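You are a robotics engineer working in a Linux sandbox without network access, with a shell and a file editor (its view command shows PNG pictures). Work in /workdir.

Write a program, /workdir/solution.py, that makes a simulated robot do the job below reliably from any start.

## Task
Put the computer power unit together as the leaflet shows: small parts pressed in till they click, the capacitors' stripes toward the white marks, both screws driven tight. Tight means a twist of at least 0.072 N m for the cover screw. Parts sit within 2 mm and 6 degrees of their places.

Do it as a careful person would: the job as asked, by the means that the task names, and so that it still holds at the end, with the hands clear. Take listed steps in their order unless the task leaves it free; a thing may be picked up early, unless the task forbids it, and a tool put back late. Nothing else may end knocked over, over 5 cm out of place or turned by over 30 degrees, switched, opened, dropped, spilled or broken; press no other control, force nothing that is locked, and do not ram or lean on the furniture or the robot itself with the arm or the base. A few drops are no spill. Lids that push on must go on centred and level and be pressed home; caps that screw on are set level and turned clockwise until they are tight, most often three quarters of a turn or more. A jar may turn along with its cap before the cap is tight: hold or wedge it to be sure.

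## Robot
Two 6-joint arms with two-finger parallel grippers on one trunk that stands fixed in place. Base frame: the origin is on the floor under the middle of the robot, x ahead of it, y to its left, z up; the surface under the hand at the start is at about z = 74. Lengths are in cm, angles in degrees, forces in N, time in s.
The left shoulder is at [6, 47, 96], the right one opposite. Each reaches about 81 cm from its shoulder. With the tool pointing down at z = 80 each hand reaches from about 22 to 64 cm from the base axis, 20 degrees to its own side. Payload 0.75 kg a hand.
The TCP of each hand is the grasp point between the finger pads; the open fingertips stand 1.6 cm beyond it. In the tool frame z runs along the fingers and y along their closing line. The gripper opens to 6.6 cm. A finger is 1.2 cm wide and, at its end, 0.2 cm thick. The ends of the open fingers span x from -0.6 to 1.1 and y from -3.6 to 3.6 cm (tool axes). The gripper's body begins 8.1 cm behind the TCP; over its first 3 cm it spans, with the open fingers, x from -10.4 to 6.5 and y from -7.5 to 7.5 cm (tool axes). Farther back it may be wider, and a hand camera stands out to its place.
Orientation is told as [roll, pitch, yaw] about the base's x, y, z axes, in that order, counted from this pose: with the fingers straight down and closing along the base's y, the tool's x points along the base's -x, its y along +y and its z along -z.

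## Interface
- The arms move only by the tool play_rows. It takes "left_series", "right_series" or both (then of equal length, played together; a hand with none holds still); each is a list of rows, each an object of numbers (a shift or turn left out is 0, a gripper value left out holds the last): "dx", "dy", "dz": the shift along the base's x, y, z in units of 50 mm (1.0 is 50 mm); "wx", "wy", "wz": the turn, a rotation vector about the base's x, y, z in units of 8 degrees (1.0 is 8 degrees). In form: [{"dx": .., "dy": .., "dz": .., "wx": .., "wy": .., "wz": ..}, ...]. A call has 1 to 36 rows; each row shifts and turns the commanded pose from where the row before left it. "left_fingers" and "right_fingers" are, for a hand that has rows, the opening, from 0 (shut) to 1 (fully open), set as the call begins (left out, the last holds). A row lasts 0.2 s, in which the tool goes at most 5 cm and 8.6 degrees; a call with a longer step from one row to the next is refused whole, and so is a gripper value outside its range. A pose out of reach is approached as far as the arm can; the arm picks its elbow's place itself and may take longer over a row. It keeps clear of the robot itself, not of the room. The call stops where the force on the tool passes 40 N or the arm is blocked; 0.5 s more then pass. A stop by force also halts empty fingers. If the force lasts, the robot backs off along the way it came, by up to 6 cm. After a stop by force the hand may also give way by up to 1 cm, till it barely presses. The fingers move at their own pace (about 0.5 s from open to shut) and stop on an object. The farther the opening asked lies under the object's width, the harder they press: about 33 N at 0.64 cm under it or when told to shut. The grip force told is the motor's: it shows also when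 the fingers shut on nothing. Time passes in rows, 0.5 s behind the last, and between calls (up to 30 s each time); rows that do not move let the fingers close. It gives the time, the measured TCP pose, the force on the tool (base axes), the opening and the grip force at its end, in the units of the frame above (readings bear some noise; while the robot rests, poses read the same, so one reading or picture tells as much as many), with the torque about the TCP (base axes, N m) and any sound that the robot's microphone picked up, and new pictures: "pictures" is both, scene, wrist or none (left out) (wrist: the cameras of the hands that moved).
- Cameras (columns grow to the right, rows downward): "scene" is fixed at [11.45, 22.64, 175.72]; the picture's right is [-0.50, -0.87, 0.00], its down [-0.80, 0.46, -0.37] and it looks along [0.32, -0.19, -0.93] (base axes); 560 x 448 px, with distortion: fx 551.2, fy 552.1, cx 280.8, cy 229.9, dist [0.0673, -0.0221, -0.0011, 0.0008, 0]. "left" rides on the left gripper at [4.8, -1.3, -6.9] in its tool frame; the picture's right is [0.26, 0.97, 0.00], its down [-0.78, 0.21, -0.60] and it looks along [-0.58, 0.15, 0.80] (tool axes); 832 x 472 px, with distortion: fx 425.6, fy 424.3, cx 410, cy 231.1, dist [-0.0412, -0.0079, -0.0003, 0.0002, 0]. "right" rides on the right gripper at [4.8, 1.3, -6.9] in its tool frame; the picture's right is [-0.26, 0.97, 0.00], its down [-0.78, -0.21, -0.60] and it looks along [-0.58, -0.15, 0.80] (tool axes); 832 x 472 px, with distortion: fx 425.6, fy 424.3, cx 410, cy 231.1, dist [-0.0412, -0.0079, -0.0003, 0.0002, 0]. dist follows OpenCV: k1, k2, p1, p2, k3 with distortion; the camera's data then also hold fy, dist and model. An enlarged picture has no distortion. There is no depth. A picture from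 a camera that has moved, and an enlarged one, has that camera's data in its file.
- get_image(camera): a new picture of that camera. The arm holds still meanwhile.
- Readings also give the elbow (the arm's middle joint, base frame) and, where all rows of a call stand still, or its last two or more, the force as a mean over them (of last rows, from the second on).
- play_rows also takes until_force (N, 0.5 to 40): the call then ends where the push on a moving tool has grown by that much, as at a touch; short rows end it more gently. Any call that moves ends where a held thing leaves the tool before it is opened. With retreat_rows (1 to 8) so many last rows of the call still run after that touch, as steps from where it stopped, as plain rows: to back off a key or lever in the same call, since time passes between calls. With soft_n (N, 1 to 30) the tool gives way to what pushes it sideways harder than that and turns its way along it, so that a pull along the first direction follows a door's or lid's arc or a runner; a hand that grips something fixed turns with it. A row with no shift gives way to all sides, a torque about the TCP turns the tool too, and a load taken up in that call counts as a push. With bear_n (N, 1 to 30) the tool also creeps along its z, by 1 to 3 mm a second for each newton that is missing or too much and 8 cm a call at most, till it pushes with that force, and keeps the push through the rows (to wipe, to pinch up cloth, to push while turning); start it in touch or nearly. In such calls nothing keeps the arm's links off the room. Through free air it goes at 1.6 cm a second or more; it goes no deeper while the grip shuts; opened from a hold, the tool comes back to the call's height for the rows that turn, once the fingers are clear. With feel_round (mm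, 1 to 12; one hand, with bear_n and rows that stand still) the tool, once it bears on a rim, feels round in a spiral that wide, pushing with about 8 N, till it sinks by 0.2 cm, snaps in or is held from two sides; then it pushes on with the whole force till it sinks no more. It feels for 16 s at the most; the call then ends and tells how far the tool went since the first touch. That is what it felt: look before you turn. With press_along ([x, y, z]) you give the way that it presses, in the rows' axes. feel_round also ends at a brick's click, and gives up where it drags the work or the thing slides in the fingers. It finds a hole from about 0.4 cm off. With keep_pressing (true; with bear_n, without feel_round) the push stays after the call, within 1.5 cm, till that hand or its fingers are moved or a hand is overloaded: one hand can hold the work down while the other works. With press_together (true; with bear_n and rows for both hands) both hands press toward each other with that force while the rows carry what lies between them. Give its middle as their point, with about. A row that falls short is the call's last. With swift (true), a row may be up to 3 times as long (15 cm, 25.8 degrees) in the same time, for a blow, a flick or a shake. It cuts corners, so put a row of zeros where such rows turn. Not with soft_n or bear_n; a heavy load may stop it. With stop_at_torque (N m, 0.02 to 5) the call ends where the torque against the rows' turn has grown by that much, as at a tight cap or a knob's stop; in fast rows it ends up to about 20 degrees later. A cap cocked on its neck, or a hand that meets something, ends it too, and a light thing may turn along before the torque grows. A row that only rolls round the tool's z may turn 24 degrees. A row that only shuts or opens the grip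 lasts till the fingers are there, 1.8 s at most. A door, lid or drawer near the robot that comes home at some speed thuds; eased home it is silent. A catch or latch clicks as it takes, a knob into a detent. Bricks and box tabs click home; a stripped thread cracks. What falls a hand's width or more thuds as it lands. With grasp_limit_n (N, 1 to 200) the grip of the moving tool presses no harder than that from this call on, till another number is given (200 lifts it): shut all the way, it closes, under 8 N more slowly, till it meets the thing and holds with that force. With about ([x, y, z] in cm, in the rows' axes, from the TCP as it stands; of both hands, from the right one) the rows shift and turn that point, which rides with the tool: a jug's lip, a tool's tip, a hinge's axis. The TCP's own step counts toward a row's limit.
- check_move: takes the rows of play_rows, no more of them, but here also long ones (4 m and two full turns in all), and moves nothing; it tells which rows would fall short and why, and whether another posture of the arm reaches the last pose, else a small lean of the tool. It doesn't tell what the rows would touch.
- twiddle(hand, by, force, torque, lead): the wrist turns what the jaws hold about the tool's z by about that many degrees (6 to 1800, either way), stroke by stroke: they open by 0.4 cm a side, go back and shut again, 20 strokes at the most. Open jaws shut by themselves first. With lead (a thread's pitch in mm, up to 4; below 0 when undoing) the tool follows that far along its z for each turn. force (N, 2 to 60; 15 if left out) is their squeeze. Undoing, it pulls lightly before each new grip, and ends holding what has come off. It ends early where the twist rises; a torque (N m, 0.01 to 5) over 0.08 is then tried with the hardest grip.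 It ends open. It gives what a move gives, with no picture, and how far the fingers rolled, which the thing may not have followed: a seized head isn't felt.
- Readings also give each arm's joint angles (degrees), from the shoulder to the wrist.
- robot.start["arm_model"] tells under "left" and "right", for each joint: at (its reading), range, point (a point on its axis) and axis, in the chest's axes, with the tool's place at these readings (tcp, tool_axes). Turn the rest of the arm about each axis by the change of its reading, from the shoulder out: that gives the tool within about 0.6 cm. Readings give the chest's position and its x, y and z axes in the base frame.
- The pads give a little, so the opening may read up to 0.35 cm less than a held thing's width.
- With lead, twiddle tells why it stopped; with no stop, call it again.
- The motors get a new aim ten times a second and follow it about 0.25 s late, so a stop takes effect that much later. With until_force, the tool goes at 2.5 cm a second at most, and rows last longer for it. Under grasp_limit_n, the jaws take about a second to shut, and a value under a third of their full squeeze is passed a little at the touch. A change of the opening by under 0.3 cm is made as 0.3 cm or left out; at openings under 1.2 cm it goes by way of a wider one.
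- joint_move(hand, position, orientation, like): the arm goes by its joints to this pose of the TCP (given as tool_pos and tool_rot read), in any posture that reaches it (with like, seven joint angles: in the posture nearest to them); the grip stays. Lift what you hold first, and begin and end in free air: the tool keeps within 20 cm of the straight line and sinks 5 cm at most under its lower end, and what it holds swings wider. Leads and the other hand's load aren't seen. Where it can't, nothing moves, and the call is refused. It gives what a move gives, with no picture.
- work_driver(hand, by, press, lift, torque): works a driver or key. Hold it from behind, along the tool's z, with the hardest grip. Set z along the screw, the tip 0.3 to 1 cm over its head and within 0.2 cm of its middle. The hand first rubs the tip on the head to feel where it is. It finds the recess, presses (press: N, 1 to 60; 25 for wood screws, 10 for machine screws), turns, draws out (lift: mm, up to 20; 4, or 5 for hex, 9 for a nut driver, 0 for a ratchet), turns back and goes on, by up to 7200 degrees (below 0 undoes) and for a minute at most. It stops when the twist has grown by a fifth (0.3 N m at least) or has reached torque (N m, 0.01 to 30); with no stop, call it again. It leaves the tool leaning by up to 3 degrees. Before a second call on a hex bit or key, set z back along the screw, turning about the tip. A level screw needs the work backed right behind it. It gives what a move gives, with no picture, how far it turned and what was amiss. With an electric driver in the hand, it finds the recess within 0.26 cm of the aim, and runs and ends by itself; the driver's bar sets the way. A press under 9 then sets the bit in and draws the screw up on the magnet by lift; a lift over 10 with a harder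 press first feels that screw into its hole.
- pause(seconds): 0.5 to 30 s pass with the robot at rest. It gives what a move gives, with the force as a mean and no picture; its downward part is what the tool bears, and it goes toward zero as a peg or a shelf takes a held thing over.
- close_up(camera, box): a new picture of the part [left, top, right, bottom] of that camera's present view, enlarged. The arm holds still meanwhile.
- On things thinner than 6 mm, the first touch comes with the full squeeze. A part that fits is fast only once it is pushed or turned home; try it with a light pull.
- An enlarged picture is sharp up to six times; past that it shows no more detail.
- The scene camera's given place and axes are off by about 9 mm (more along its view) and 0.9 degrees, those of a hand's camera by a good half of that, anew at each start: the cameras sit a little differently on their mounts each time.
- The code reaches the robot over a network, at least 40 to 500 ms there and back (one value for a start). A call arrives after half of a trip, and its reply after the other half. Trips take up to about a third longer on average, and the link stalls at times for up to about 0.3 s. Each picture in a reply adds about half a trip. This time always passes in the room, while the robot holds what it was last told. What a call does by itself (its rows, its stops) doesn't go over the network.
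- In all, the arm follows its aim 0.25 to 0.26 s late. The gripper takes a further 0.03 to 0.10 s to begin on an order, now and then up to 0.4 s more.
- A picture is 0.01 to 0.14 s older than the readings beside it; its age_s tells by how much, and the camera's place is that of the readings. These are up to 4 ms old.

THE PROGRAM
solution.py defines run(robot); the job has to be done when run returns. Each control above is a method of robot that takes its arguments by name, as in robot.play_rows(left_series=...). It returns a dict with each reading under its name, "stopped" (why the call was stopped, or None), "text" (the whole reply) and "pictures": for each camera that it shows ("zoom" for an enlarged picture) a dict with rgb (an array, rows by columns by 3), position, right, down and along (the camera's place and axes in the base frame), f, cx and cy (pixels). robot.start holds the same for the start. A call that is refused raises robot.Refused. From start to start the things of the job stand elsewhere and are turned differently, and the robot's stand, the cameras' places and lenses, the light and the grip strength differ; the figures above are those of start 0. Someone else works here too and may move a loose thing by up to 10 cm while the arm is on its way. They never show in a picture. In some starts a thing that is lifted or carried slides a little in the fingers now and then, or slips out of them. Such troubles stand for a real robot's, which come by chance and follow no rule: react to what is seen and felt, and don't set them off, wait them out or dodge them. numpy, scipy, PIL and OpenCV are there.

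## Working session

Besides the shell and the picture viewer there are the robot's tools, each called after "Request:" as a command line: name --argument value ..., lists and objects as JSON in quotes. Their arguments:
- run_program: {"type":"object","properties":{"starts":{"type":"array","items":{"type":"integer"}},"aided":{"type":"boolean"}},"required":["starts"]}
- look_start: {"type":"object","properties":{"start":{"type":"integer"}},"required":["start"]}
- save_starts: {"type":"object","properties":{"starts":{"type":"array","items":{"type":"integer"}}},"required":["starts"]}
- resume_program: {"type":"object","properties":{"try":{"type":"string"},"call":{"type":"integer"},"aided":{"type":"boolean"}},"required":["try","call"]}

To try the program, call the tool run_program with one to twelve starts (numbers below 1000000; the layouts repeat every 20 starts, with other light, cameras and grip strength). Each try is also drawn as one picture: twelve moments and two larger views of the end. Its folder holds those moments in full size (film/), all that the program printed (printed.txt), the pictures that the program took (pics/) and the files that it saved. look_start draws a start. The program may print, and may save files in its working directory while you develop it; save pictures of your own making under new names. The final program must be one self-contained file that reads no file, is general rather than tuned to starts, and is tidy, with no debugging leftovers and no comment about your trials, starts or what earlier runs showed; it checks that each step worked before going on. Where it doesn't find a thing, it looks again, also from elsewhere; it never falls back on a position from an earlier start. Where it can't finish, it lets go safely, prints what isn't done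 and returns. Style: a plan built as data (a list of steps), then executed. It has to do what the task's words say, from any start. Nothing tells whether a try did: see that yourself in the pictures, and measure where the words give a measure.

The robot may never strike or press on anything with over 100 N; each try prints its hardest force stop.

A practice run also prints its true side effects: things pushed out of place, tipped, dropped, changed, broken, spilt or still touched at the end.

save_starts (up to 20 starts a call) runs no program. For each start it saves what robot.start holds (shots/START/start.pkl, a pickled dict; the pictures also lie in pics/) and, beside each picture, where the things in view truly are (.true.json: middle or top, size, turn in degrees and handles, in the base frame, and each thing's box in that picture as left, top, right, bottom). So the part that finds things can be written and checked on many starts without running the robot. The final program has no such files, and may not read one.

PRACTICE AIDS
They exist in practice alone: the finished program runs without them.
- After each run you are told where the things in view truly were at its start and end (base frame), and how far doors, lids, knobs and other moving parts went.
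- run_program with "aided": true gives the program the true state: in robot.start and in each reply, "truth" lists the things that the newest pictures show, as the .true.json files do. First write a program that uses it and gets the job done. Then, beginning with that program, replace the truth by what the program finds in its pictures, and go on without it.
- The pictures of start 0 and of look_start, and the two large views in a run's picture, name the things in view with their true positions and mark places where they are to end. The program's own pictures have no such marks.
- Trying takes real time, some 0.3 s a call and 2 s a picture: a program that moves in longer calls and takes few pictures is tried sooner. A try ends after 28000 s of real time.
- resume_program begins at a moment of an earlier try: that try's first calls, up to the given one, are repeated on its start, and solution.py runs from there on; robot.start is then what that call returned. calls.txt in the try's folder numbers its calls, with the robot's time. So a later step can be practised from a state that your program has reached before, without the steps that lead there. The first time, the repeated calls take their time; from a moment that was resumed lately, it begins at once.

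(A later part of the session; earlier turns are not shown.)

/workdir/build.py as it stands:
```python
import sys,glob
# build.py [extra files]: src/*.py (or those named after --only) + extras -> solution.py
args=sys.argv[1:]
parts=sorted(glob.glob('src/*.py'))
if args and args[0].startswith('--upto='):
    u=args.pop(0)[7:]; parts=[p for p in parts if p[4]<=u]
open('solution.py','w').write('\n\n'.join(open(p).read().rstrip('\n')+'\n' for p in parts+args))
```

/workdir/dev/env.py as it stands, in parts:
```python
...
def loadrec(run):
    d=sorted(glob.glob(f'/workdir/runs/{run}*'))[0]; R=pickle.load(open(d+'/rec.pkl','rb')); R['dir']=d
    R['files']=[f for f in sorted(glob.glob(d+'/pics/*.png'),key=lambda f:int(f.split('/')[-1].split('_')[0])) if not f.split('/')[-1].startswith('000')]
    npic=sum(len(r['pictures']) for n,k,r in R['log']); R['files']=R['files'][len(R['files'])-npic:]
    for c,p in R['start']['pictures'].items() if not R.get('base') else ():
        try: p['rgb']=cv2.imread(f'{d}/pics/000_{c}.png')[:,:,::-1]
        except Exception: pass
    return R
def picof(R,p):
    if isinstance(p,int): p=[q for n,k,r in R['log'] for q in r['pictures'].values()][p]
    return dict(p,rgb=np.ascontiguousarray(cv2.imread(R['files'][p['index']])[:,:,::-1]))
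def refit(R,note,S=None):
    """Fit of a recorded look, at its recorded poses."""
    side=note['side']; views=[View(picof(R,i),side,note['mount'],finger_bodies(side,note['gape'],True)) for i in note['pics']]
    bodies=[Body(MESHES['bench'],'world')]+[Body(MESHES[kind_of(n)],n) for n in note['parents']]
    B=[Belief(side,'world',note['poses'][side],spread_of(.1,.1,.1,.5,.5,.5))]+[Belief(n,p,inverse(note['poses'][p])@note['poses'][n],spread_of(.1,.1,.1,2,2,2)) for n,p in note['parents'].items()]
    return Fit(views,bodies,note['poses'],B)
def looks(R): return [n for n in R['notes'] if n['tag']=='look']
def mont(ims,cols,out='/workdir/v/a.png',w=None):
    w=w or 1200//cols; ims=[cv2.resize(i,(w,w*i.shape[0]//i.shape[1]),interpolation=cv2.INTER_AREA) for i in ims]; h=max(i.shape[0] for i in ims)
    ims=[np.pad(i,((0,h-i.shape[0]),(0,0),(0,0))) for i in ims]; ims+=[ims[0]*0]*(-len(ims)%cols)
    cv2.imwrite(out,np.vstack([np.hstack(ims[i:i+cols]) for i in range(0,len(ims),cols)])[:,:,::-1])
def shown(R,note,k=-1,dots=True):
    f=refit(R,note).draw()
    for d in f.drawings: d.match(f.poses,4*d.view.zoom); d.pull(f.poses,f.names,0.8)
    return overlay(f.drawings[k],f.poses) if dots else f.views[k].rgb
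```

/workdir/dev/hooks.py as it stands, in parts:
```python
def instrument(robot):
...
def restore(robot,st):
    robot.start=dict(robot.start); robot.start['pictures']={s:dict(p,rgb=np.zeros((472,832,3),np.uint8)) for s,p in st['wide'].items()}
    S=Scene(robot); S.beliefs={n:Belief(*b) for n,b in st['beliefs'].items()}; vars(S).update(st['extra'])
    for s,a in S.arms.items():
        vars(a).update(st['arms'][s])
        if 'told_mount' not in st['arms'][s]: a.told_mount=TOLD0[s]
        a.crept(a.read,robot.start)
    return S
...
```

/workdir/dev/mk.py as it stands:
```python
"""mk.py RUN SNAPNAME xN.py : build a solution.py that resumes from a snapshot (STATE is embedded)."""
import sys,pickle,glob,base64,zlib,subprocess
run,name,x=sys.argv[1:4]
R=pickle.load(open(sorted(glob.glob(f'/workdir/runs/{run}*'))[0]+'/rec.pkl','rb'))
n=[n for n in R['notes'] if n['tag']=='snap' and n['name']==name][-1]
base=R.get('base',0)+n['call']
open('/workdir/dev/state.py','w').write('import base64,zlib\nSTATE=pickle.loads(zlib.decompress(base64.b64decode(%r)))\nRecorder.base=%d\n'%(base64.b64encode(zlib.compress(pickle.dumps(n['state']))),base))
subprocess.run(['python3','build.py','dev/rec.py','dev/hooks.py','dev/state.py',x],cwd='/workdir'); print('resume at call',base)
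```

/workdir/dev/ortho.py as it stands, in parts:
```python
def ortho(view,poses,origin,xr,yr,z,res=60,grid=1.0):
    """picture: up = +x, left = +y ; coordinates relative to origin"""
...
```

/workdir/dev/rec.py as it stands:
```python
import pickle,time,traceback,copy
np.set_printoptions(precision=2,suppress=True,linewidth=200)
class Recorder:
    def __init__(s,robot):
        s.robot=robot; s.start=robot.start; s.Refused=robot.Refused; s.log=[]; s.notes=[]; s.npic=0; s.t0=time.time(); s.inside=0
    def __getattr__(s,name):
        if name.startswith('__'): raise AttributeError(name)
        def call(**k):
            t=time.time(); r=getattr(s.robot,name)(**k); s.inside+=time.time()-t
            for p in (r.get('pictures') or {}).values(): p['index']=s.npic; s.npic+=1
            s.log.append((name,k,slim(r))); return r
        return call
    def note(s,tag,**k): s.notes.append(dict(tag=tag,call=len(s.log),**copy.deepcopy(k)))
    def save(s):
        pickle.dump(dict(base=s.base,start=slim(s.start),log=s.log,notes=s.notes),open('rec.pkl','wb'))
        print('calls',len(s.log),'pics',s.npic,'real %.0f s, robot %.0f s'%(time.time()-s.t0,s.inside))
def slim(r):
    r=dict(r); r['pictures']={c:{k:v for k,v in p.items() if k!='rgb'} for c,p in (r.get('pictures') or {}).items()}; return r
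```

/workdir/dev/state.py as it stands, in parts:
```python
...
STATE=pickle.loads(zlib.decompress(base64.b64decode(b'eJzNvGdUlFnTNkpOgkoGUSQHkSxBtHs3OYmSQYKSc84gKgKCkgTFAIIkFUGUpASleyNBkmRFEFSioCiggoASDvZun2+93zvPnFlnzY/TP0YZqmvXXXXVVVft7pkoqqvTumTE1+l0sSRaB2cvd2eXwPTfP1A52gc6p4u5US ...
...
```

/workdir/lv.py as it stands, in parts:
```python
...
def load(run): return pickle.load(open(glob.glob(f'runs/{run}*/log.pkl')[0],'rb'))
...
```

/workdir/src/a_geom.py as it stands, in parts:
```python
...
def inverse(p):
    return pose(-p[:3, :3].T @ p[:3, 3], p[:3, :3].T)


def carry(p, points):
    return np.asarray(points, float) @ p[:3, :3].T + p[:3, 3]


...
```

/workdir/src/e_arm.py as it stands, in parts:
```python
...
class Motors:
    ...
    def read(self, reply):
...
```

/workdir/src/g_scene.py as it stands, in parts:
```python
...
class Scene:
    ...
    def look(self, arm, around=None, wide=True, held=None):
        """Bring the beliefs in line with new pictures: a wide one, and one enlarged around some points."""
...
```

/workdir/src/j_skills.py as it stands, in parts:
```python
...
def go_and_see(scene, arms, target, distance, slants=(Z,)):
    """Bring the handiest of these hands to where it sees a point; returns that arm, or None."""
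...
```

```bash
cd /workdir && python3 - <<'EOF'
import json,glob,numpy as np
for s in range(20):
    T={}
    for c in ('scene','left','right'):
        for t in json.load(open(f'shots/{s}/pics/000_{c}.true.json'))['things']: T[t['name']]=t
    W=np.array([*T['brown work board']['centre'][:2],75.2]); L=T.get('power unit leaflet')
    print(s,W[:2],L and (np.round(np.array(L['centre'])-W,1).tolist(),L['size'],L['yaw'],L.get('tilt')),[n for n in T if n not in ('brown work board','power unit leaflet','supply cover','case fan','capacitor','copper choke','cover screw','cross screwdriver','steel supply case','supply board','ceramic fuse','control card')])
EOF
```

```text
0 [42.5  5.5] ([29.6, -1.8, 12.1], [42.0, 19.3, 26.5], -86.0, 0) []
1 [32.5 10.5] ([31.1, -3.5, 12.1], [42.0, 19.3, 26.5], -91.0, 0) []
2 [37.5  0.5] None []
3 [42.5  0.5] ([28.5, -3.9, 12.1], [42.0, 19.3, 26.5], -86.0, 0) []
4 [42.5  5.5] ([30.8, -6.4, 12.1], [42.0, 19.3, 26.5], -91.0, 0) []
5 [47.5  0.5] ([30.1, 6.8, 12.1], [42.0, 19.3, 26.5], -86.0, 0) []
6 [37.5  0.5] ([27.4, -9.8, 12.1], [42.0, 19.3, 26.5], -91.0, 0) []
7 [37.5  0.5] ([29.9, -0.9, 12.1], [42.0, 19.3, 26.5], -93.0, 0) []
8 [47.5  0.5] None []
9 [47.5  0.5] ([29.9, 8.0, 12.1], [42.0, 19.3, 26.5], -87.0, 0) []
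10 [42.5  5.5] ([29.8, -2.3, 12.1], [42.0, 19.3, 26.5], -91.0, 0) []
11 [37.5 10.5] ([29.6, 2.8, 12.1], [42.0, 19.3, 26.5], -85.0, 0) []
12 [47.5  0.5] ([28.5, -11.5, 12.1], [42.0, 19.3, 26.5], -85.0, 0) []
13 [37.5  0.5] ([31.1, 0.8, 12.1], [42.0, 19.3, 26.5], -96.0, 0) []
14 [32.5  5.5] ([28.7, 0.9, 12.1], [42.0, 19.3, 26.5], -86.0, 0) []
15 [42.5  0.5] None []
16 [37.5  5.5] ([30.5, 1.9, 12.1], [42.0, 19.3, 26.5], -86.0, 0) []
17 [47.5  0.5] None []
18 [47.5  0.5] ([28.2, -11.3, 12.1], [42.0, 19.3, 26.5], -94.0, 0) []
19 [42.5  0.5] ([27.8, 6.5, 12.1], [42.0, 19.3, 26.5], -89.0, 0) []
```

```bash
cd /workdir && for r in 014 018 021 022 023 025; do echo "## $r"; grep -E "^ *(down|rel|touch|glided|[0-9]+ (True|False)|[-0-9.]+ e0|grip)|SNAP|True$|rel" runs/$r*/printed.txt | cut -c1-150; done
```

```text
## 014
case [ 1.   -0.14  4.16] -0; board [ 5.97 17.11  3.35] -0; fuse [-11.5   16.99   1.1 ] -0; card [-11.53  26.49   2.62] -0; driver [ -8.76 -31.11  10.2
  grip 2.96 33.0
SNAP picked call 82
8.0 e0 [-0.21 -0.12  0.15] e [-0.06  0.14 -0.18  0.22  0.13  0.1 ] F [ 13.4 -14.5  -4. ] 0
6.2 e0 [ 0.03  0.03 -0.42] e [-0.12  0.11 -0.22  0.09  0.51  0.1 ] F [-3.   4.1 -1.1] 0
4.8 e0 [-0.02  0.11  0.22] e [-0.13  0.02  0.04  0.41  0.26  0.02] F [ 4.9 -7.  -6.5] 0
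2.5 e0 [ 0.49 -0.2   0.14] e [ 0.3  -0.28  0.24 -0.54 -0.64  0.06] F [ 2.7 -2.6 -5.3] 0
1.3 e0 [-0.02 -0.17  0.11] e [ 0.01 -0.03  0.18  0.13 -0.15 -0.14] F [-7.2  7.8 -0.5] 0
0.8 e0 [-0.15  0.17 -0.35] e [-0.15  0.17 -0.35  0.52  0.37  0.16] F [ 0.1  1.5 -0.8] 0
0.5 e0 [ 0.15  0.04 -0.17] e [ 0.15  0.04 -0.17  0.11  0.27 -0.05] F [-6.5  9.1  0. ] 0
0.2 e0 [ 0.15  0.03 -0.45] e [ 0.15  0.03 -0.45  0.22  0.07 -0.06] F [-7.5  5.   1.1] 0
0 e0 [ 0.13  0.02 -0.42] e [ 0.13  0.02 -0.42  0.32 -0.02  0.03] F [-8.3  6.7  0.1] 0
-0.2 e0 [ 0.18  0.02 -0.42] e [ 0.18  0.02 -0.42  0.23 -0.22 -0.07] F [-10.    9.4   0.1] 0
rel [-0.14  0.04  0.19 -0.24  0.21 -0.11]
4 True [ 0.13 -0.03 -0.06  0.24 -0.21  0.11] [-4.39  2.56  4.12] 0
8 True [ 0.13 -0.02 -0.04  0.14 -0.11  0.21] [ 2.08 -5.96  8.35] 0
12 True [ 0.13 -0.02 -0.04  0.24 -0.11  0.21] [ 6.32 -9.8  12.16] 0
16 True [ 0.12 -0.02 -0.04  0.24 -0.01  0.2 ] [ 6.66 -9.42 14.81] 0
20 True [ 0.12 -0.01 -0.03  0.34 -0.    0.2 ] [ 4.7  -7.53 18.46] 0
0 True [ 0.12 -0.03 -0.05  0.24 -0.    0.1 ] [-0.09 -2.33  0.8 ] 0
rel [-0.11  0.04  0.06 -0.08 -0.03 -0.16]
rel [-0.08  0.05  0.04  0.25  0.35 -0.01]
SNAP board call 138
## 018
  grip 0.51 32.8
SNAP picked fuse call 156
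down True [-0.06 -0.05 -0.38 -0.94 -0.33  0.55] [-7.9 10.3  6.1] 0
4 True [-0.06 -0.04 -0.33 -0.94 -0.43  0.44] [-3.71  3.9   9.78] 0 []
8 True [-0.04 -0.04 -0.12 -0.85 -0.32  0.44] [ 0.24 -0.48 12.29] 0 []
12 True [-0.05 -0.04 -0.08 -0.75 -0.32  0.34] [ 2.36 -2.51 14.97] 0 ['heard: snap']
16 True [-0.05 -0.03  0.05 -0.65 -0.22  0.33] [ 3.43 -5.6  19.41] 0 []
20 True [-0.04 -0.03  0.05 -0.65 -0.22  0.33] [-1.18  1.32 22.31] 0 []
25 True [-0.05 -0.03  0.1  -0.56 -0.11  0.33] [ 4.45 -6.47 27.18] 0 []
30 True [-0.04 -0.03  0.11 -0.56 -0.11  0.33] [ 0.44 -0.65 28.19] 0 []
rel [ 0.06 -0.04 -0.07 -1.77  0.3  -0.14]
rel [ 0.04  0.   -0.05 -2.46  0.24 -0.35]
SNAP fuse call 176
  grip 0.41 33.0
SNAP picked card call 191
down True [-0.06  0.12 -0.22  0.12  0.59  0.07] [-7.5  9.6  3.9] 0
4 True [-0.08  0.14 -0.2   0.12  0.69  0.06] [ 0.13 -0.27  7.95] 0 []
8 True [-0.05  0.14 -0.13  0.12  0.69  0.06] [-1.71  2.59  9.99] 0 ['heard: snap']
12 True [-0.06  0.15 -0.12  0.12  0.69  0.06] [ 5.42 -5.11 15.5 ] 0 []
16 True [-0.07  0.14 -0.12  0.01  0.79 -0.05] [ 0.69 -0.33 17.75] 0 []
20 True [-0.07  0.14 -0.12  0.01  0.79 -0.05] [ 0.18 -0.38 19.91] 0 []
25 True [-0.08  0.12 -0.1  -0.19  0.98  0.03] [-1.68  2.69 23.76] 0 []
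30 True [-0.08  0.11 -0.1  -0.19  0.98  0.13] [ 8.03 -9.31 29.68] 0 []
rel [ 0.   -0.06  0.07 -0.57 -0.32  0.03]
rel [-0.01 -0.04  0.06 -0.76  0.13 -0.17]
SNAP card call 219
## 021
  grip 2.52 32.6
  down [ 0.08  0.08 -0.03 -0.01  0.36 -0.05] [-2.8 -0.1  7.5]
  grip 2.55 33.0
  down [ 0.04 -0.02 -0.06 -0.52 -0.43  0.73] [-7.6  7.8  6.1]
   4 True [ 0.02 -0.02 -0.05 -0.43 -0.23  0.65] [ 0.48  0.54 11.48] []
   8 True [ 0.01 -0.01 -0.04 -0.43 -0.23  0.65] [ 6.45 -5.58 15.25] []
   12 True [ 0.    0.01 -0.04 -0.33 -0.13  0.66] [-0.34  1.8  18.63] []
   16 True [-0.    0.01 -0.03 -0.33 -0.23  0.55] [-6.25  7.71 23.34] []
   20 True [ 0.01 -0.01  0.03 -0.22 -0.43  0.42] [-9.83 12.7  26.65] []
   25 True [ 0.08  0.03  0.09  0.09 -0.92  0.16] [-4.06  6.55 31.12] []
   30 True [ 0.05 -0.    0.2   0.19 -1.02  0.54] [-2.03  6.61 33.92] ['heard: snap']
  rel [-0.05 -0.06 -0.04 -1.05  1.27 -0.46]
SNAP choke call 280
  grip 2.04 32.9
  down [-0.06 -0.02 -0.16  0.41  0.44  0.52] [-0.5  1.   6.4]
  grip 2.04 33.1
  down [-0.12  0.21 -0.19  0.09  0.06  0.46] [ 3.4 -3.9  6.8]
   4 True [-0.13  0.21 -0.15  0.16  0.14  0.45] [ 8.37 -7.71  9.91] []
   8 True [-0.1   0.21 -0.14  0.01  0.27  0.33] [ 7.86 -6.88 13.03] []
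   12 True [-0.03  0.19 -0.11 -0.05  0.05  0.34] [ 5.4  -4.53 15.06] []
   16 True [-0.02  0.12 -0.02 -0.12 -0.02  0.44] [ 7.57 -7.5  17.1 ] ['heard: snap']
  rel [ 0.   -0.04  0.07 -0.68 -0.38 -1.14]
SNAP capacitor 1 call 336
  grip 2.04 32.4
  down [ 0.03  0.01 -0.07 -0.47 -0.08 -0.07] [ 0.2 -1.4  6.4]
  grip 2.04 33.0
  down [-0.12  0.1  -0.14 -1.18 -0.94  1.88] [1.5 1.3 4.5]
  grip 2.04 33.0
  down [ 0.06 -0.09 -0.24 -0.35  0.12  1.05] [-14.3  12.6   1.7]
   4 True [-0.02 -0.   -0.13 -0.05  0.33  1.04] [ 3.18 -3.37  4.11] []
   8 True [-0.03  0.   -0.11  0.05  0.33  0.94] [ 2.94 -3.4   9.65] []
   12 True [ 0.   -0.02 -0.11 -0.05  0.23  0.94] [-3.42  2.8  11.45] []
   16 True [-0.05 -0.04  0.    0.04  0.33  0.74] [ 8.38 -7.83 14.1 ] ['heard: snap']
  rel [ 0.    0.07  0.09  0.98  0.49 -1.73]
SNAP capacitor 2 call 430
## 022
  grip 2.41 33.4
  glided [-0.01 -0.02 -0.06  0.11  0.22 -0.23] [ 3.4 -3.7  5. ]
  down [ 0.04 -0.06  0.09 -0.18  0.13 -0.12] [ 4.9 -7.3  4.7]
  rel [ 0.01  0.03  0.24  0.24  0.79 -0.36]
  touch [ 0.03 -0.1   0.15 -0.34 -0.42  0.32] [ 0.3 -0.6  1.5]
   5 True [ 0.01 -0.03  0.1  -0.17 -0.1   0.  ] [ 3.99 -6.22  6.57] []
   10 True [ 0.01 -0.06  0.11 -0.22 -0.02 -0.02] [ 6.16 -8.85 11.07] []
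   15 True [ 0.04 -0.15  0.1  -0.34 -0.21  0.01] [-0.66  0.18 12.92] []
   20 True [ 0.05 -0.16  0.11 -0.42 -0.26  0.01] [ 3.5  -4.59 18.62] []
   25 True [ 0.06 -0.18  0.12 -0.34 -0.21  0.  ] [ 12.36 -17.02  23.68] []
   30 True [ 0.08 -0.19  0.12 -0.44 -0.04  0.06] [  8.97 -12.2   26.47] []
   35 True [ 0.09 -0.22  0.13 -0.53 -0.09  0.07] [ 11.27 -16.    31.1 ] []
False rel [-0.05 -0.09  0.24 -0.92  1.41 -0.8 ]
SNAP fan call 487
  grip 4.15 32.9
## 023
  grip 4.15 32.9
SNAP picked cover call 498
  down [-0.   -0.19 -0.12 -1.22 -0.33 -0.15] [-6.2 -7.3  2.5]
   5 True [-0.    0.01  0.01  0.1   0.    0.  ] [-1.   -1.47  6.88] []
   10 True [-0.01  0.01  0.01  0.39  0.09 -0.03] [-4.44 -3.07 11.18] []
   15 True [-0.02  0.04  0.03  0.78  0.53 -0.27] [ 1.59  4.15 14.95] []
   20 True [-0.    0.14  0.23  1.08  0.8  -0.33] [13.22 16.78 17.76] []
   25 False [ 0.01  0.11  0.24  1.06  1.06 -0.19] [15.69 20.59 21.84] ['stops so far: 1, the hardest at 40 N', 'stopped in row 3 (right hand): the for
  rel [ 0.01  0.01  0.06  0.46  0.31 -0.28]
SNAP cover call 527
## 025
  grip 0.78 33.0
  down [ 0.04  0.11 -0.14  0.16  0.29  0.27] [-5.3 -5.5  8.1]
  grip 0.78 32.9
SNAP over call 577
rel [ 0.03 -0.   -0.48  1.25 -1.94  0.48]
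SNAP in call 582
rel [ 0.06  0.04 -0.46  1.01 -0.69  0.5 ]
SNAP free call 586
```

```bash
cd /workdir && python3 - <<'EOF'
import pickle,glob
for run in ('021','022','023','025','032'):
    R=pickle.load(open(glob.glob(f'runs/{run}*/rec.pkl')[0],'rb')); T={}
    for n,k,r in R['log']:
        for t in r.get('truth') or []: T[t['name']]=t
    print(run,[(n,t['centre'],t['yaw'],t.get('tilt')) for n,t in T.items() if n in('case fan','supply cover','steel supply case','supply board')])
t=[t for t in T.values()]
print(t[0].keys())
EOF
cat start0/pics/000_scene.json | head -c 600; ls start0 start0/pics shots/0/pics
```

```text
021 []
022 []
023 []
025 []
032 [('supply cover', [43.4, 5.5, 80.5], 90.0, 0), ('steel supply case', [43.5, 5.4, 79.3], -90.0, 0), ('supply board', [43.4, 6.1, 78.3], -90.0, 0)]
dict_keys(['name', 'centre', 'size', 'yaw', 'tilt', 'foot_top_z'])
{"position": [11.45, 22.64, 175.72], "right": [-0.5003, -0.8659, 0.0], "down": [-0.8032, 0.4641, -0.3734], "along": [0.3233, -0.1868, -0.9277], "f": 551.2, "cx": 280.8, "cy": 229.9, "fy": 552.1, "dist": [0.0673, -0.0221, -0.0011, 0.0008, 0], "model": "radial", "age_s": 0.03}shots/0/pics:
000_left.json
000_left.png
000_left.true.json
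000_right.json
000_right.png
000_right.true.json
000_scene.json
000_scene.png
000_scene.true.json

start0:
pics

start0/pics:
000_left.json
000_left.png
000_right.json
000_right.png
000_scene.json
000_scene.png
```

View /workdir/runs/022_start0/film.png

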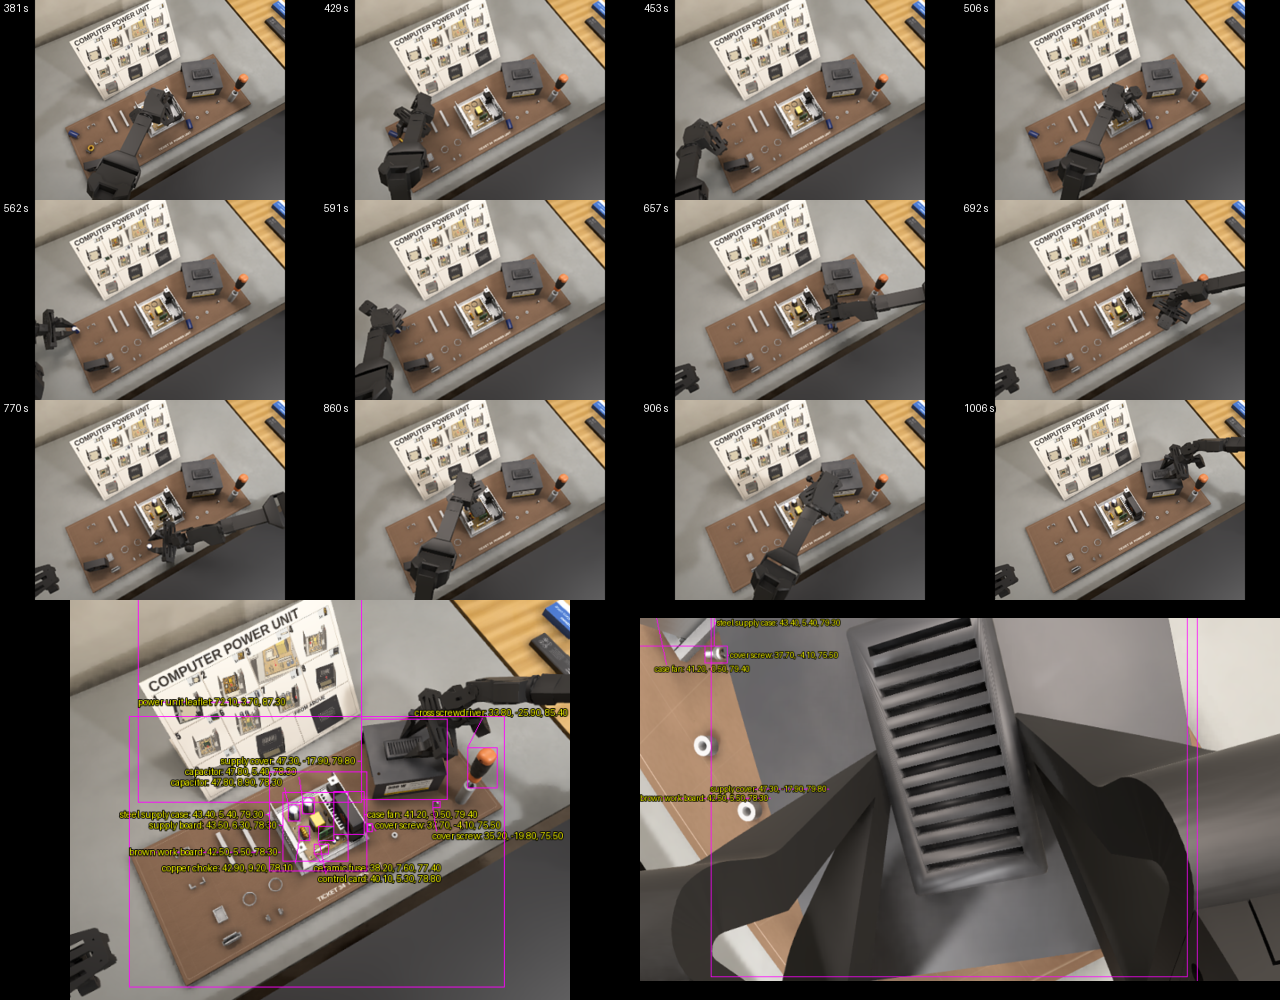

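```bash
cd /workdir && export OMP_NUM_THREADS=1 OPENBLAS_NUM_THREADS=1 && cat dev/ortho.py dev/tune.py | head -110; cat > /tmp/a.py <<'EOF'
exec(open('/workdir/dev/off.py').read())
for run in ('018','021','022'):
    R=loadrec(run)
    for i,n in enumerate(looks(R)):
        for k,p in enumerate(n['pics']):
            q=[q for _,_,r in R['log'] for q in r['pictures'].values()][p]
            C=n['poses'][n['side']]@n['mount']; l=carry(inverse(C),[(1,14,1),(11,14,1),(1,20,1),(11,20,1)]); px=q['f']*l[:,:2]/l[:,2:]+(q['cx'],q['cy'])
            if (l[:,2]>0).all() and (px>0).all() and (px<(832,400)).all(): print(run,i,k,C[:3,3],px.mean(0),'%.0f'%q['f'])
EOF
python3 /tmp/a.py
```

```text
def ortho(view,poses,origin,xr,yr,z,res=60,grid=1.0):
    """picture: up = +x, left = +y ; coordinates relative to origin"""
    xs=np.arange(xr[1],xr[0],-1/res); ys=np.arange(yr[1],yr[0],-1/res)
    P=np.stack(np.broadcast_arrays(xs[:,None],ys[None,:],z),-1)+origin
    uv=view.project(poses,P).astype(np.float32)
    im=cv2.remap(view.rgb,uv,None,cv2.INTER_CUBIC)
    im=(255*(im/255.)**0.75).astype(np.uint8)
    ov=im.copy()
    for x in np.arange(np.ceil(xr[0]/grid)*grid,xr[1],grid):
        r=int(round((xr[1]-x)*res)); cv2.line(ov,(0,r),(im.shape[1],r),(0,255,255),1); cv2.putText(im,'%g'%x,(2,r-2),0,0.4,(255,0,255),1);cv2.putText(ov,'%g'%x,(2,r-2),0,0.4,(255,0,255),1)
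    for y in np.arange(np.ceil(yr[0]/grid)*grid,yr[1],grid):
        c=int(round((yr[1]-y)*res)); cv2.line(ov,(c,0),(c,im.shape[0]),(0,255,255),1); cv2.putText(im,'%g'%y,(c+2,12),0,0.4,(255,0,255),1);cv2.putText(ov,'%g'%y,(c+2,12),0,0.4,(255,0,255),1)
    return cv2.addWeighted(im,0.75,ov,0.25,0)
def overlay(dr,poses,up=1,wire=False):
    im=(255*(dr.view.rgb/255.)**0.8).astype(np.uint8)
    if up!=1: im=cv2.resize(im,None,fx=up,fy=up,interpolation=cv2.INTER_CUBIC)
    at=dr.locate(poses)[2]
    for k,p in enumerate(at):
        good=dr.fit is not None and dr.fit[k]>0.5
        cv2.circle(im,tuple(int(round(v*16)) for v in ((p+0.5)*up-0.5)),14,(0,255,0) if good else (255,0,255),-1,cv2.LINE_AA,4)
    return im
# tunes the float literals of src/c_models.py against a list of Fit objects (bodies carry mesh.name)
import re
SRC='/workdir/src/c_models.py'
def literals(text):
    """groups: (function name, line number, abs value) -> list of (start,end)"""
    groups={}; fn=None; pos=0
    for ln,line in enumerate(text.split('\n')):
        m=re.match(r'def (\w+)',line)
        if m: fn=m.group(1)
        elif re.match(r'[A-Z_, ]+ =',line): fn='global'
        if '#' not in line and '"""' not in line:
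            for m in re.finditer(r'(?<![\w.])\d+\.\d+(?![\w.])',line):
                v=float(m.group())
                if v>0.025 and fn and len(m.group().split('.')[1])<3: groups.setdefault((fn,ln,v),[]).append((pos+m.start(),pos+m.end()))
        pos+=len(line)+1
    return groups
def subst(text,groups,vals,fmt=repr):
    ed=sorted((s,e,v) for g,v in zip(groups.values(),vals) for s,e in g)
    out='';last=0
    for s,e,v in ed: out+=text[last:s]+fmt(v); last=e
    return out+text[last:]
def solids_of(g,name):
    if name[-1]=='2': return mirrored(g[name[:-1]+'_solids']())
    return g[name+'_solids']()
def make(text,names):
    g=dict(globals()); exec(text,g); M={}
    for n in names: M[n]=Mesh(solids_of(g,n)); M[n].name=n
    return M
def points_of(text,names):
    g=dict(globals()); exec(text,g)
    return {n:np.vstack([s[0] for s in solids_of(g,n)]) for n in names}
def remesh(f,M):
    for o in [f]+f.views: o.bodies=[x._replace(mesh=M[x.mesh.name]) if hasattr(x.mesh,'name') else x for x in o.bodies]
def tune(fits,which,reaches,sd=0.2,write=True,keep=()):
    text=open(SRC).read(); G=literals(text); keys=list(G)
    names=sorted({b.mesh.name for f in fits for o in [f]+f.views for b in o.bodies if hasattr(b.mesh,'name')})
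    v0=np.array([k[2] for k in keys]); v=v0.copy()
    base=points_of(text,names); D={n:{} for n in names}; free=[]
    for i,k in enumerate(keys):
        if not (k[0]=='global' or k[0].replace('_solids','') in which) or k[2] in keep: continue
        u=v0.copy(); u[i]+=0.004
        cand=names if k[0]=='global' else [n for n in names if n.rstrip('2')==k[0].replace('_solids','')]
        P=points_of(subst(text,G,[float(x) for x in u]),cand); used=False
        for n in cand:
            d=(P[n]-base[n])/0.004
            if np.abs(d).max()>1e-6: D[n][len(free)]=d; used=True
        if used: free.append(i)
    m=len(free); D={n:(np.array(list(d)),np.array(list(d.values()))) for n,d in D.items() if d}
    where={s:j for j,i in enumerate(free) for s,e in G[keys[i]]}; ends={e:j for j,i in enumerate(free) for s,e in G[keys[i]]}
    pairs={(ends[e],where[s]) for e in ends for s in (e+2,e+3) if s in where and text[e:s] in (', ',', -') and ends[e]!=where[s] and abs(v0[free[ends[e]]]-v0[free[where[s]]])<0.31}
    for reach in reaches:
        M=make(subst(text,G,[float(x) for x in v]),names)
        S=np.eye(m)/sd**2; b=(v0-v)[free]/sd**2; sup=[]
        for i,j in pairs:
            r=np.zeros(m); r[i]=1; r[j]=-1; w=1/(0.002 if reach>4 else 0.012)**2; S+=w*np.outer(r,r); b+=w*r*(r@(v0-v)[free])
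        for f in fits:
            remesh(f,M)
            f.draw().settle(5); sup.append(f.support()[0])
            H,g=f.equations(None); A=np.zeros((m,m)); B=np.zeros((m,len(g))); a=np.zeros(m)
            for d in f.drawings:
                r=max(2,reach*d.view.f/950); d.trust=d.trust*((d.trust>0.5)|(reach<=6)); d.match(f.poses,r); h2,g2=d.pull(f.poses,f.names,max(0.8,r/2.5)); H=H+h2; g=g+g2
                world,local,at=d.locate(f.poses)
                ac=np.einsum('ij,ijk->ik',d.normal,d.drift(f.poses,local)); Jx=np.hstack([d.share(n)[:,None]*np.c_[ac,np.radians(np.cross(world-f.poses[n][:3,3],ac))] for n in f.names])
                axes=d.view.camera(f.poses)[:3,:3].T
                pull=np.einsum('ij,ijk->ik',d.normal,axes[:2]-(local[:,:2]/local[:,2:])[:,:,None]*axes[2])*(d.view.f/local[:,2:])
                Jp=np.zeros((len(at),m))
                for k,body in enumerate(d.bodies):
                    n=getattr(body.mesh,'name',None); mine=np.flatnonzero(d.body==k)
                    if n not in D or not len(mine): continue
                    e=body.mesh.edges[d.edge[mine]]; t=d.part[mine][None,:,None]
                    dP=D[n][1][:,e[:,0]]*(1-t)+D[n][1][:,e[:,1]]*t
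                    R=(f.poses[body.frame]@body.offset)[:3,:3]
                    Jp[mine[:,None],D[n][0]]=np.einsum('pij,ij->ip',dP,pull[mine]@R)
                W=d.weight*getattr(f,'worth',1.0)
                A+=Jp.T@(Jp*W[:,None]); B+=Jp.T@(Jx*W[:,None]); a+=Jp.T@(W*d.miss)
            K=B@np.linalg.inv(H); S+=A-K@B.T; b+=a-K@g; f.drawings=[]
        step=np.linalg.solve(S,b); v[free]+=np.clip(step*(1.6 if reach>6 else 1.2),-0.15,0.15); v=np.maximum(v,0.011)
        print('reach',reach,'support %.3f'%np.mean(sup),'max step %.3f'%np.abs(step).max(),flush=True)
    sdv=np.sqrt(np.diag(np.linalg.inv(S)))
    print(' '.join('L%d:%g>%.2f(%.2f)'%(keys[i][1]+1,v0[i],v[i],s) for i,s in zip(free,sdv) if abs(v[i]-v0[i])>0.1))
    new=subst(text,G,v,lambda x:repr(round(float(x),2)))
    if write: open(SRC,'w').write(new)
    M=make(new,names)
    for f in fits: remesh(f,M)
018 7 0 [-12.41  29.16  16.84] [670.22 340.12] 426
```

```bash
cd /workdir && export OMP_NUM_THREADS=1 OPENBLAS_NUM_THREADS=1 && cat > /tmp/a.py <<'EOF'
exec(open('/workdir/dev/off.py').read())
ims=[]
for run in ('014','018','021','022'):
    R=loadrec(run); P=[q for _,_,r in R['log'] for q in r['pictures'].values()]
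    for i,n in enumerate(looks(R)):
        if n['parents'].get('board')=='world': continue
        for k,p in enumerate(n['pics']):
            q=P[p]
            C=n['poses'][n['side']]@n['mount']; l=carry(inverse(C),[(x,y,1) for x in (1,6,11) for y in (14,20)]); px=q['f']*l[:,:2]/l[:,2:]+(q['cx'],q['cy'])
            ok=((l[:,2]>0)&(px>0).all(1)&(px<(832,472)).all(1)).sum()
            if ok>=4:
                print(run,i,k,ok,C[:3,3],px.mean(0),'%.0f'%q['f']); ims.append(picof(R,p)['rgb'])
mont(ims[:12],3)
EOF
rm -f v/a.png; python3 /tmp/a.py
```

```text
014 12 0 4 [ 6.96 12.31 14.27] [394.34  77.85] 426
014 12 1 5 [ 6.96 12.31 14.27] [394.7   90.23] 391
014 13 0 6 [ 2.35 -4.52 19.6 ] [273.98 296.  ] 391
014 14 0 6 [ 1.99 -4.57 18.34] [266.08 315.25] 391
014 15 0 6 [ 1.7  -3.82 13.99] [234.25 361.16] 391
014 16 0 6 [ 2.13 -3.94 12.8 ] [236.23 381.35] 391
014 17 0 6 [ 1.99 -4.03 11.86] [226.32 401.11] 391
014 18 0 6 [ 1.98 -4.04 11.73] [225.85 403.46] 391
014 19 0 6 [ 2.32 -3.63 16.67] [246.27 324.69] 426
018 7 0 6 [-12.41  29.16  16.84] [671.24 340.32] 426
018 9 0 5 [-13.1  29.7  15. ] [709.98 391.51] 426
018 10 0 6 [-1.25 -3.3  15.86] [153.81 385.13] 426
018 13 0 6 [-1.51 -3.14 17.05] [159.87 372.14] 426
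021 31 0 4 [-10.38 -21.82  10.96] [ 37.67 435.66] 426
021 38 0 6 [-12.34   6.98  14.36] [177.28 355.37] 426
```

View /workdir/v/a.png

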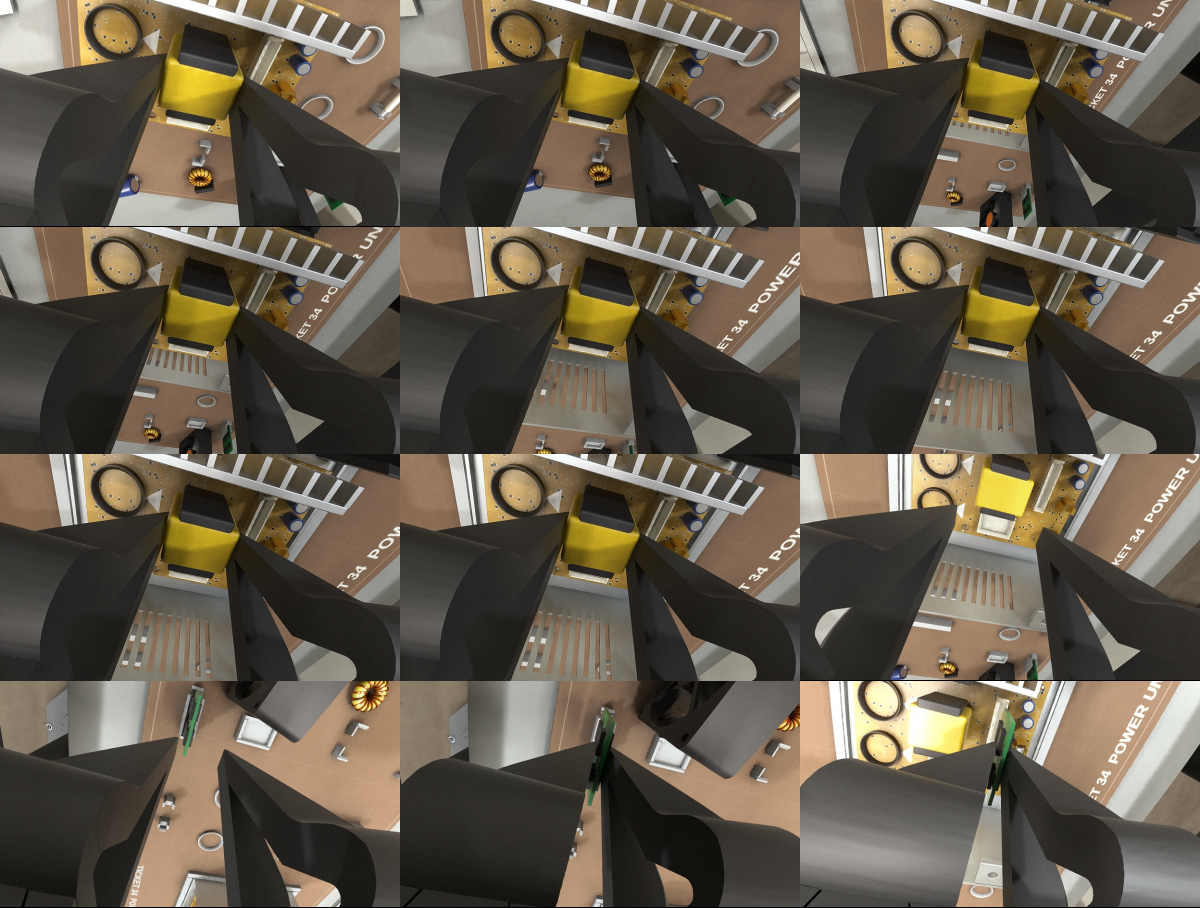

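```bash
cd /workdir && cat > dev/x20.py <<'EOF'
def run(robot):
    robot=Recorder(robot); instrument(robot)
    try:
        S=restore(robot,STATE); L=S.arms['left']
        for tgt,sl in (((6,17,1),Z),((6,17,1),Z-X),((6,17,1),Z+Y),((4,28,0),Z),((-8,20,0),Z)):
            go_and_see(S,[L],tgt,22,[sl]); S.look(L)
    except Exception: traceback.print_exc()
    robot.save()
EOF
python3 dev/mk.py 023 cover dev/x20.py
```

```text
resume at call 527
```

Request:
resume_program --try "023_start0" --call 527

```text
start 0: the program ran to its end; ended at 1099 s after 16 calls; force stops 0; side effects: none; picture: runs/035_start0/film.png
truly, at the start (base frame, cm): supply board middle [48.5, 22.6, 78.6], turned -90.0 degrees; case fan middle [35.4, 37.4, 79.2], turned 164.0 degrees; supply cover middle [47.4, -17.9, 79.8], turned 69.0 degrees; ceramic fuse middle [31.0, 22.5, 76.3], turned -90.0 degrees; copper choke middle [43.6, 37.6, 75.8], turned -58.0 degrees; control card middle [31.0, 32.0, 77.8], turned -90.0 degrees; capacitor middle [32.5, -3.2, 76.3], turned 76.0 degrees; capacitor middle [52.4, 41.1, 76.3], turned -55.0 degrees; cover screw middle [37.7, -4.1, 75.5], turned -167.0 degrees; cover screw middle [35.2, -19.8, 75.5], turned 155.0 degrees; cross screwdriver middle [33.8, -25.9, 85.4], turned -115.0 degrees; steel supply case middle [43.5, 5.4, 79.3], turned -90.0 degrees; brown work board middle [42.5, 5.5, 78.3], turned -90.0 degrees; power unit leaflet middle [72.1, 3.7, 87.3], turned -86.0 degrees
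truly, at the end (base frame, cm): supply board middle [43.4, 6.1, 78.3], turned -90.0 degrees; supply cover middle [43.4, 5.4, 80.5], turned 90.0 degrees; cover screw middle [37.7, -4.1, 75.5], turned -167.0 degrees; cover screw middle [35.1, -19.8, 75.5], turned 155.0 degrees; steel supply case middle [43.5, 5.4, 79.3], turned -90.0 degrees; brown work board middle [42.5, 5.5, 78.3], turned -90.0 degrees; cross screwdriver middle [33.8, -25.9, 85.4], turned -115.0 degrees; power unit leaflet middle [72.1, 3.7, 87.3], turned -86.0 degrees
calls 16 pics 5 real 24 s, robot 22 s
```

```bash
cd /workdir && export OMP_NUM_THREADS=1 OPENBLAS_NUM_THREADS=1 && cat > /tmp/a.py <<'EOF'
exec(open('/workdir/dev/off.py').read())
R=loadrec('035'); L=looks(R); ims=[]
for n in L[:3]:
    f=refit(R,n); ims.append(ortho(f.views[0],f.poses,np.zeros(3),(0,12),(12,22),1.1,40))
mont(ims,3); a=cv2.imread('v/a.png')
mont([shown(R,n) for n in L[1:]],2); b=cv2.imread('v/a.png'); cv2.imwrite('v/a.png',np.vstack([a,b]))
EOF
rm -f v/a.png; python3 /tmp/a.py
```

```text
(no output)
```

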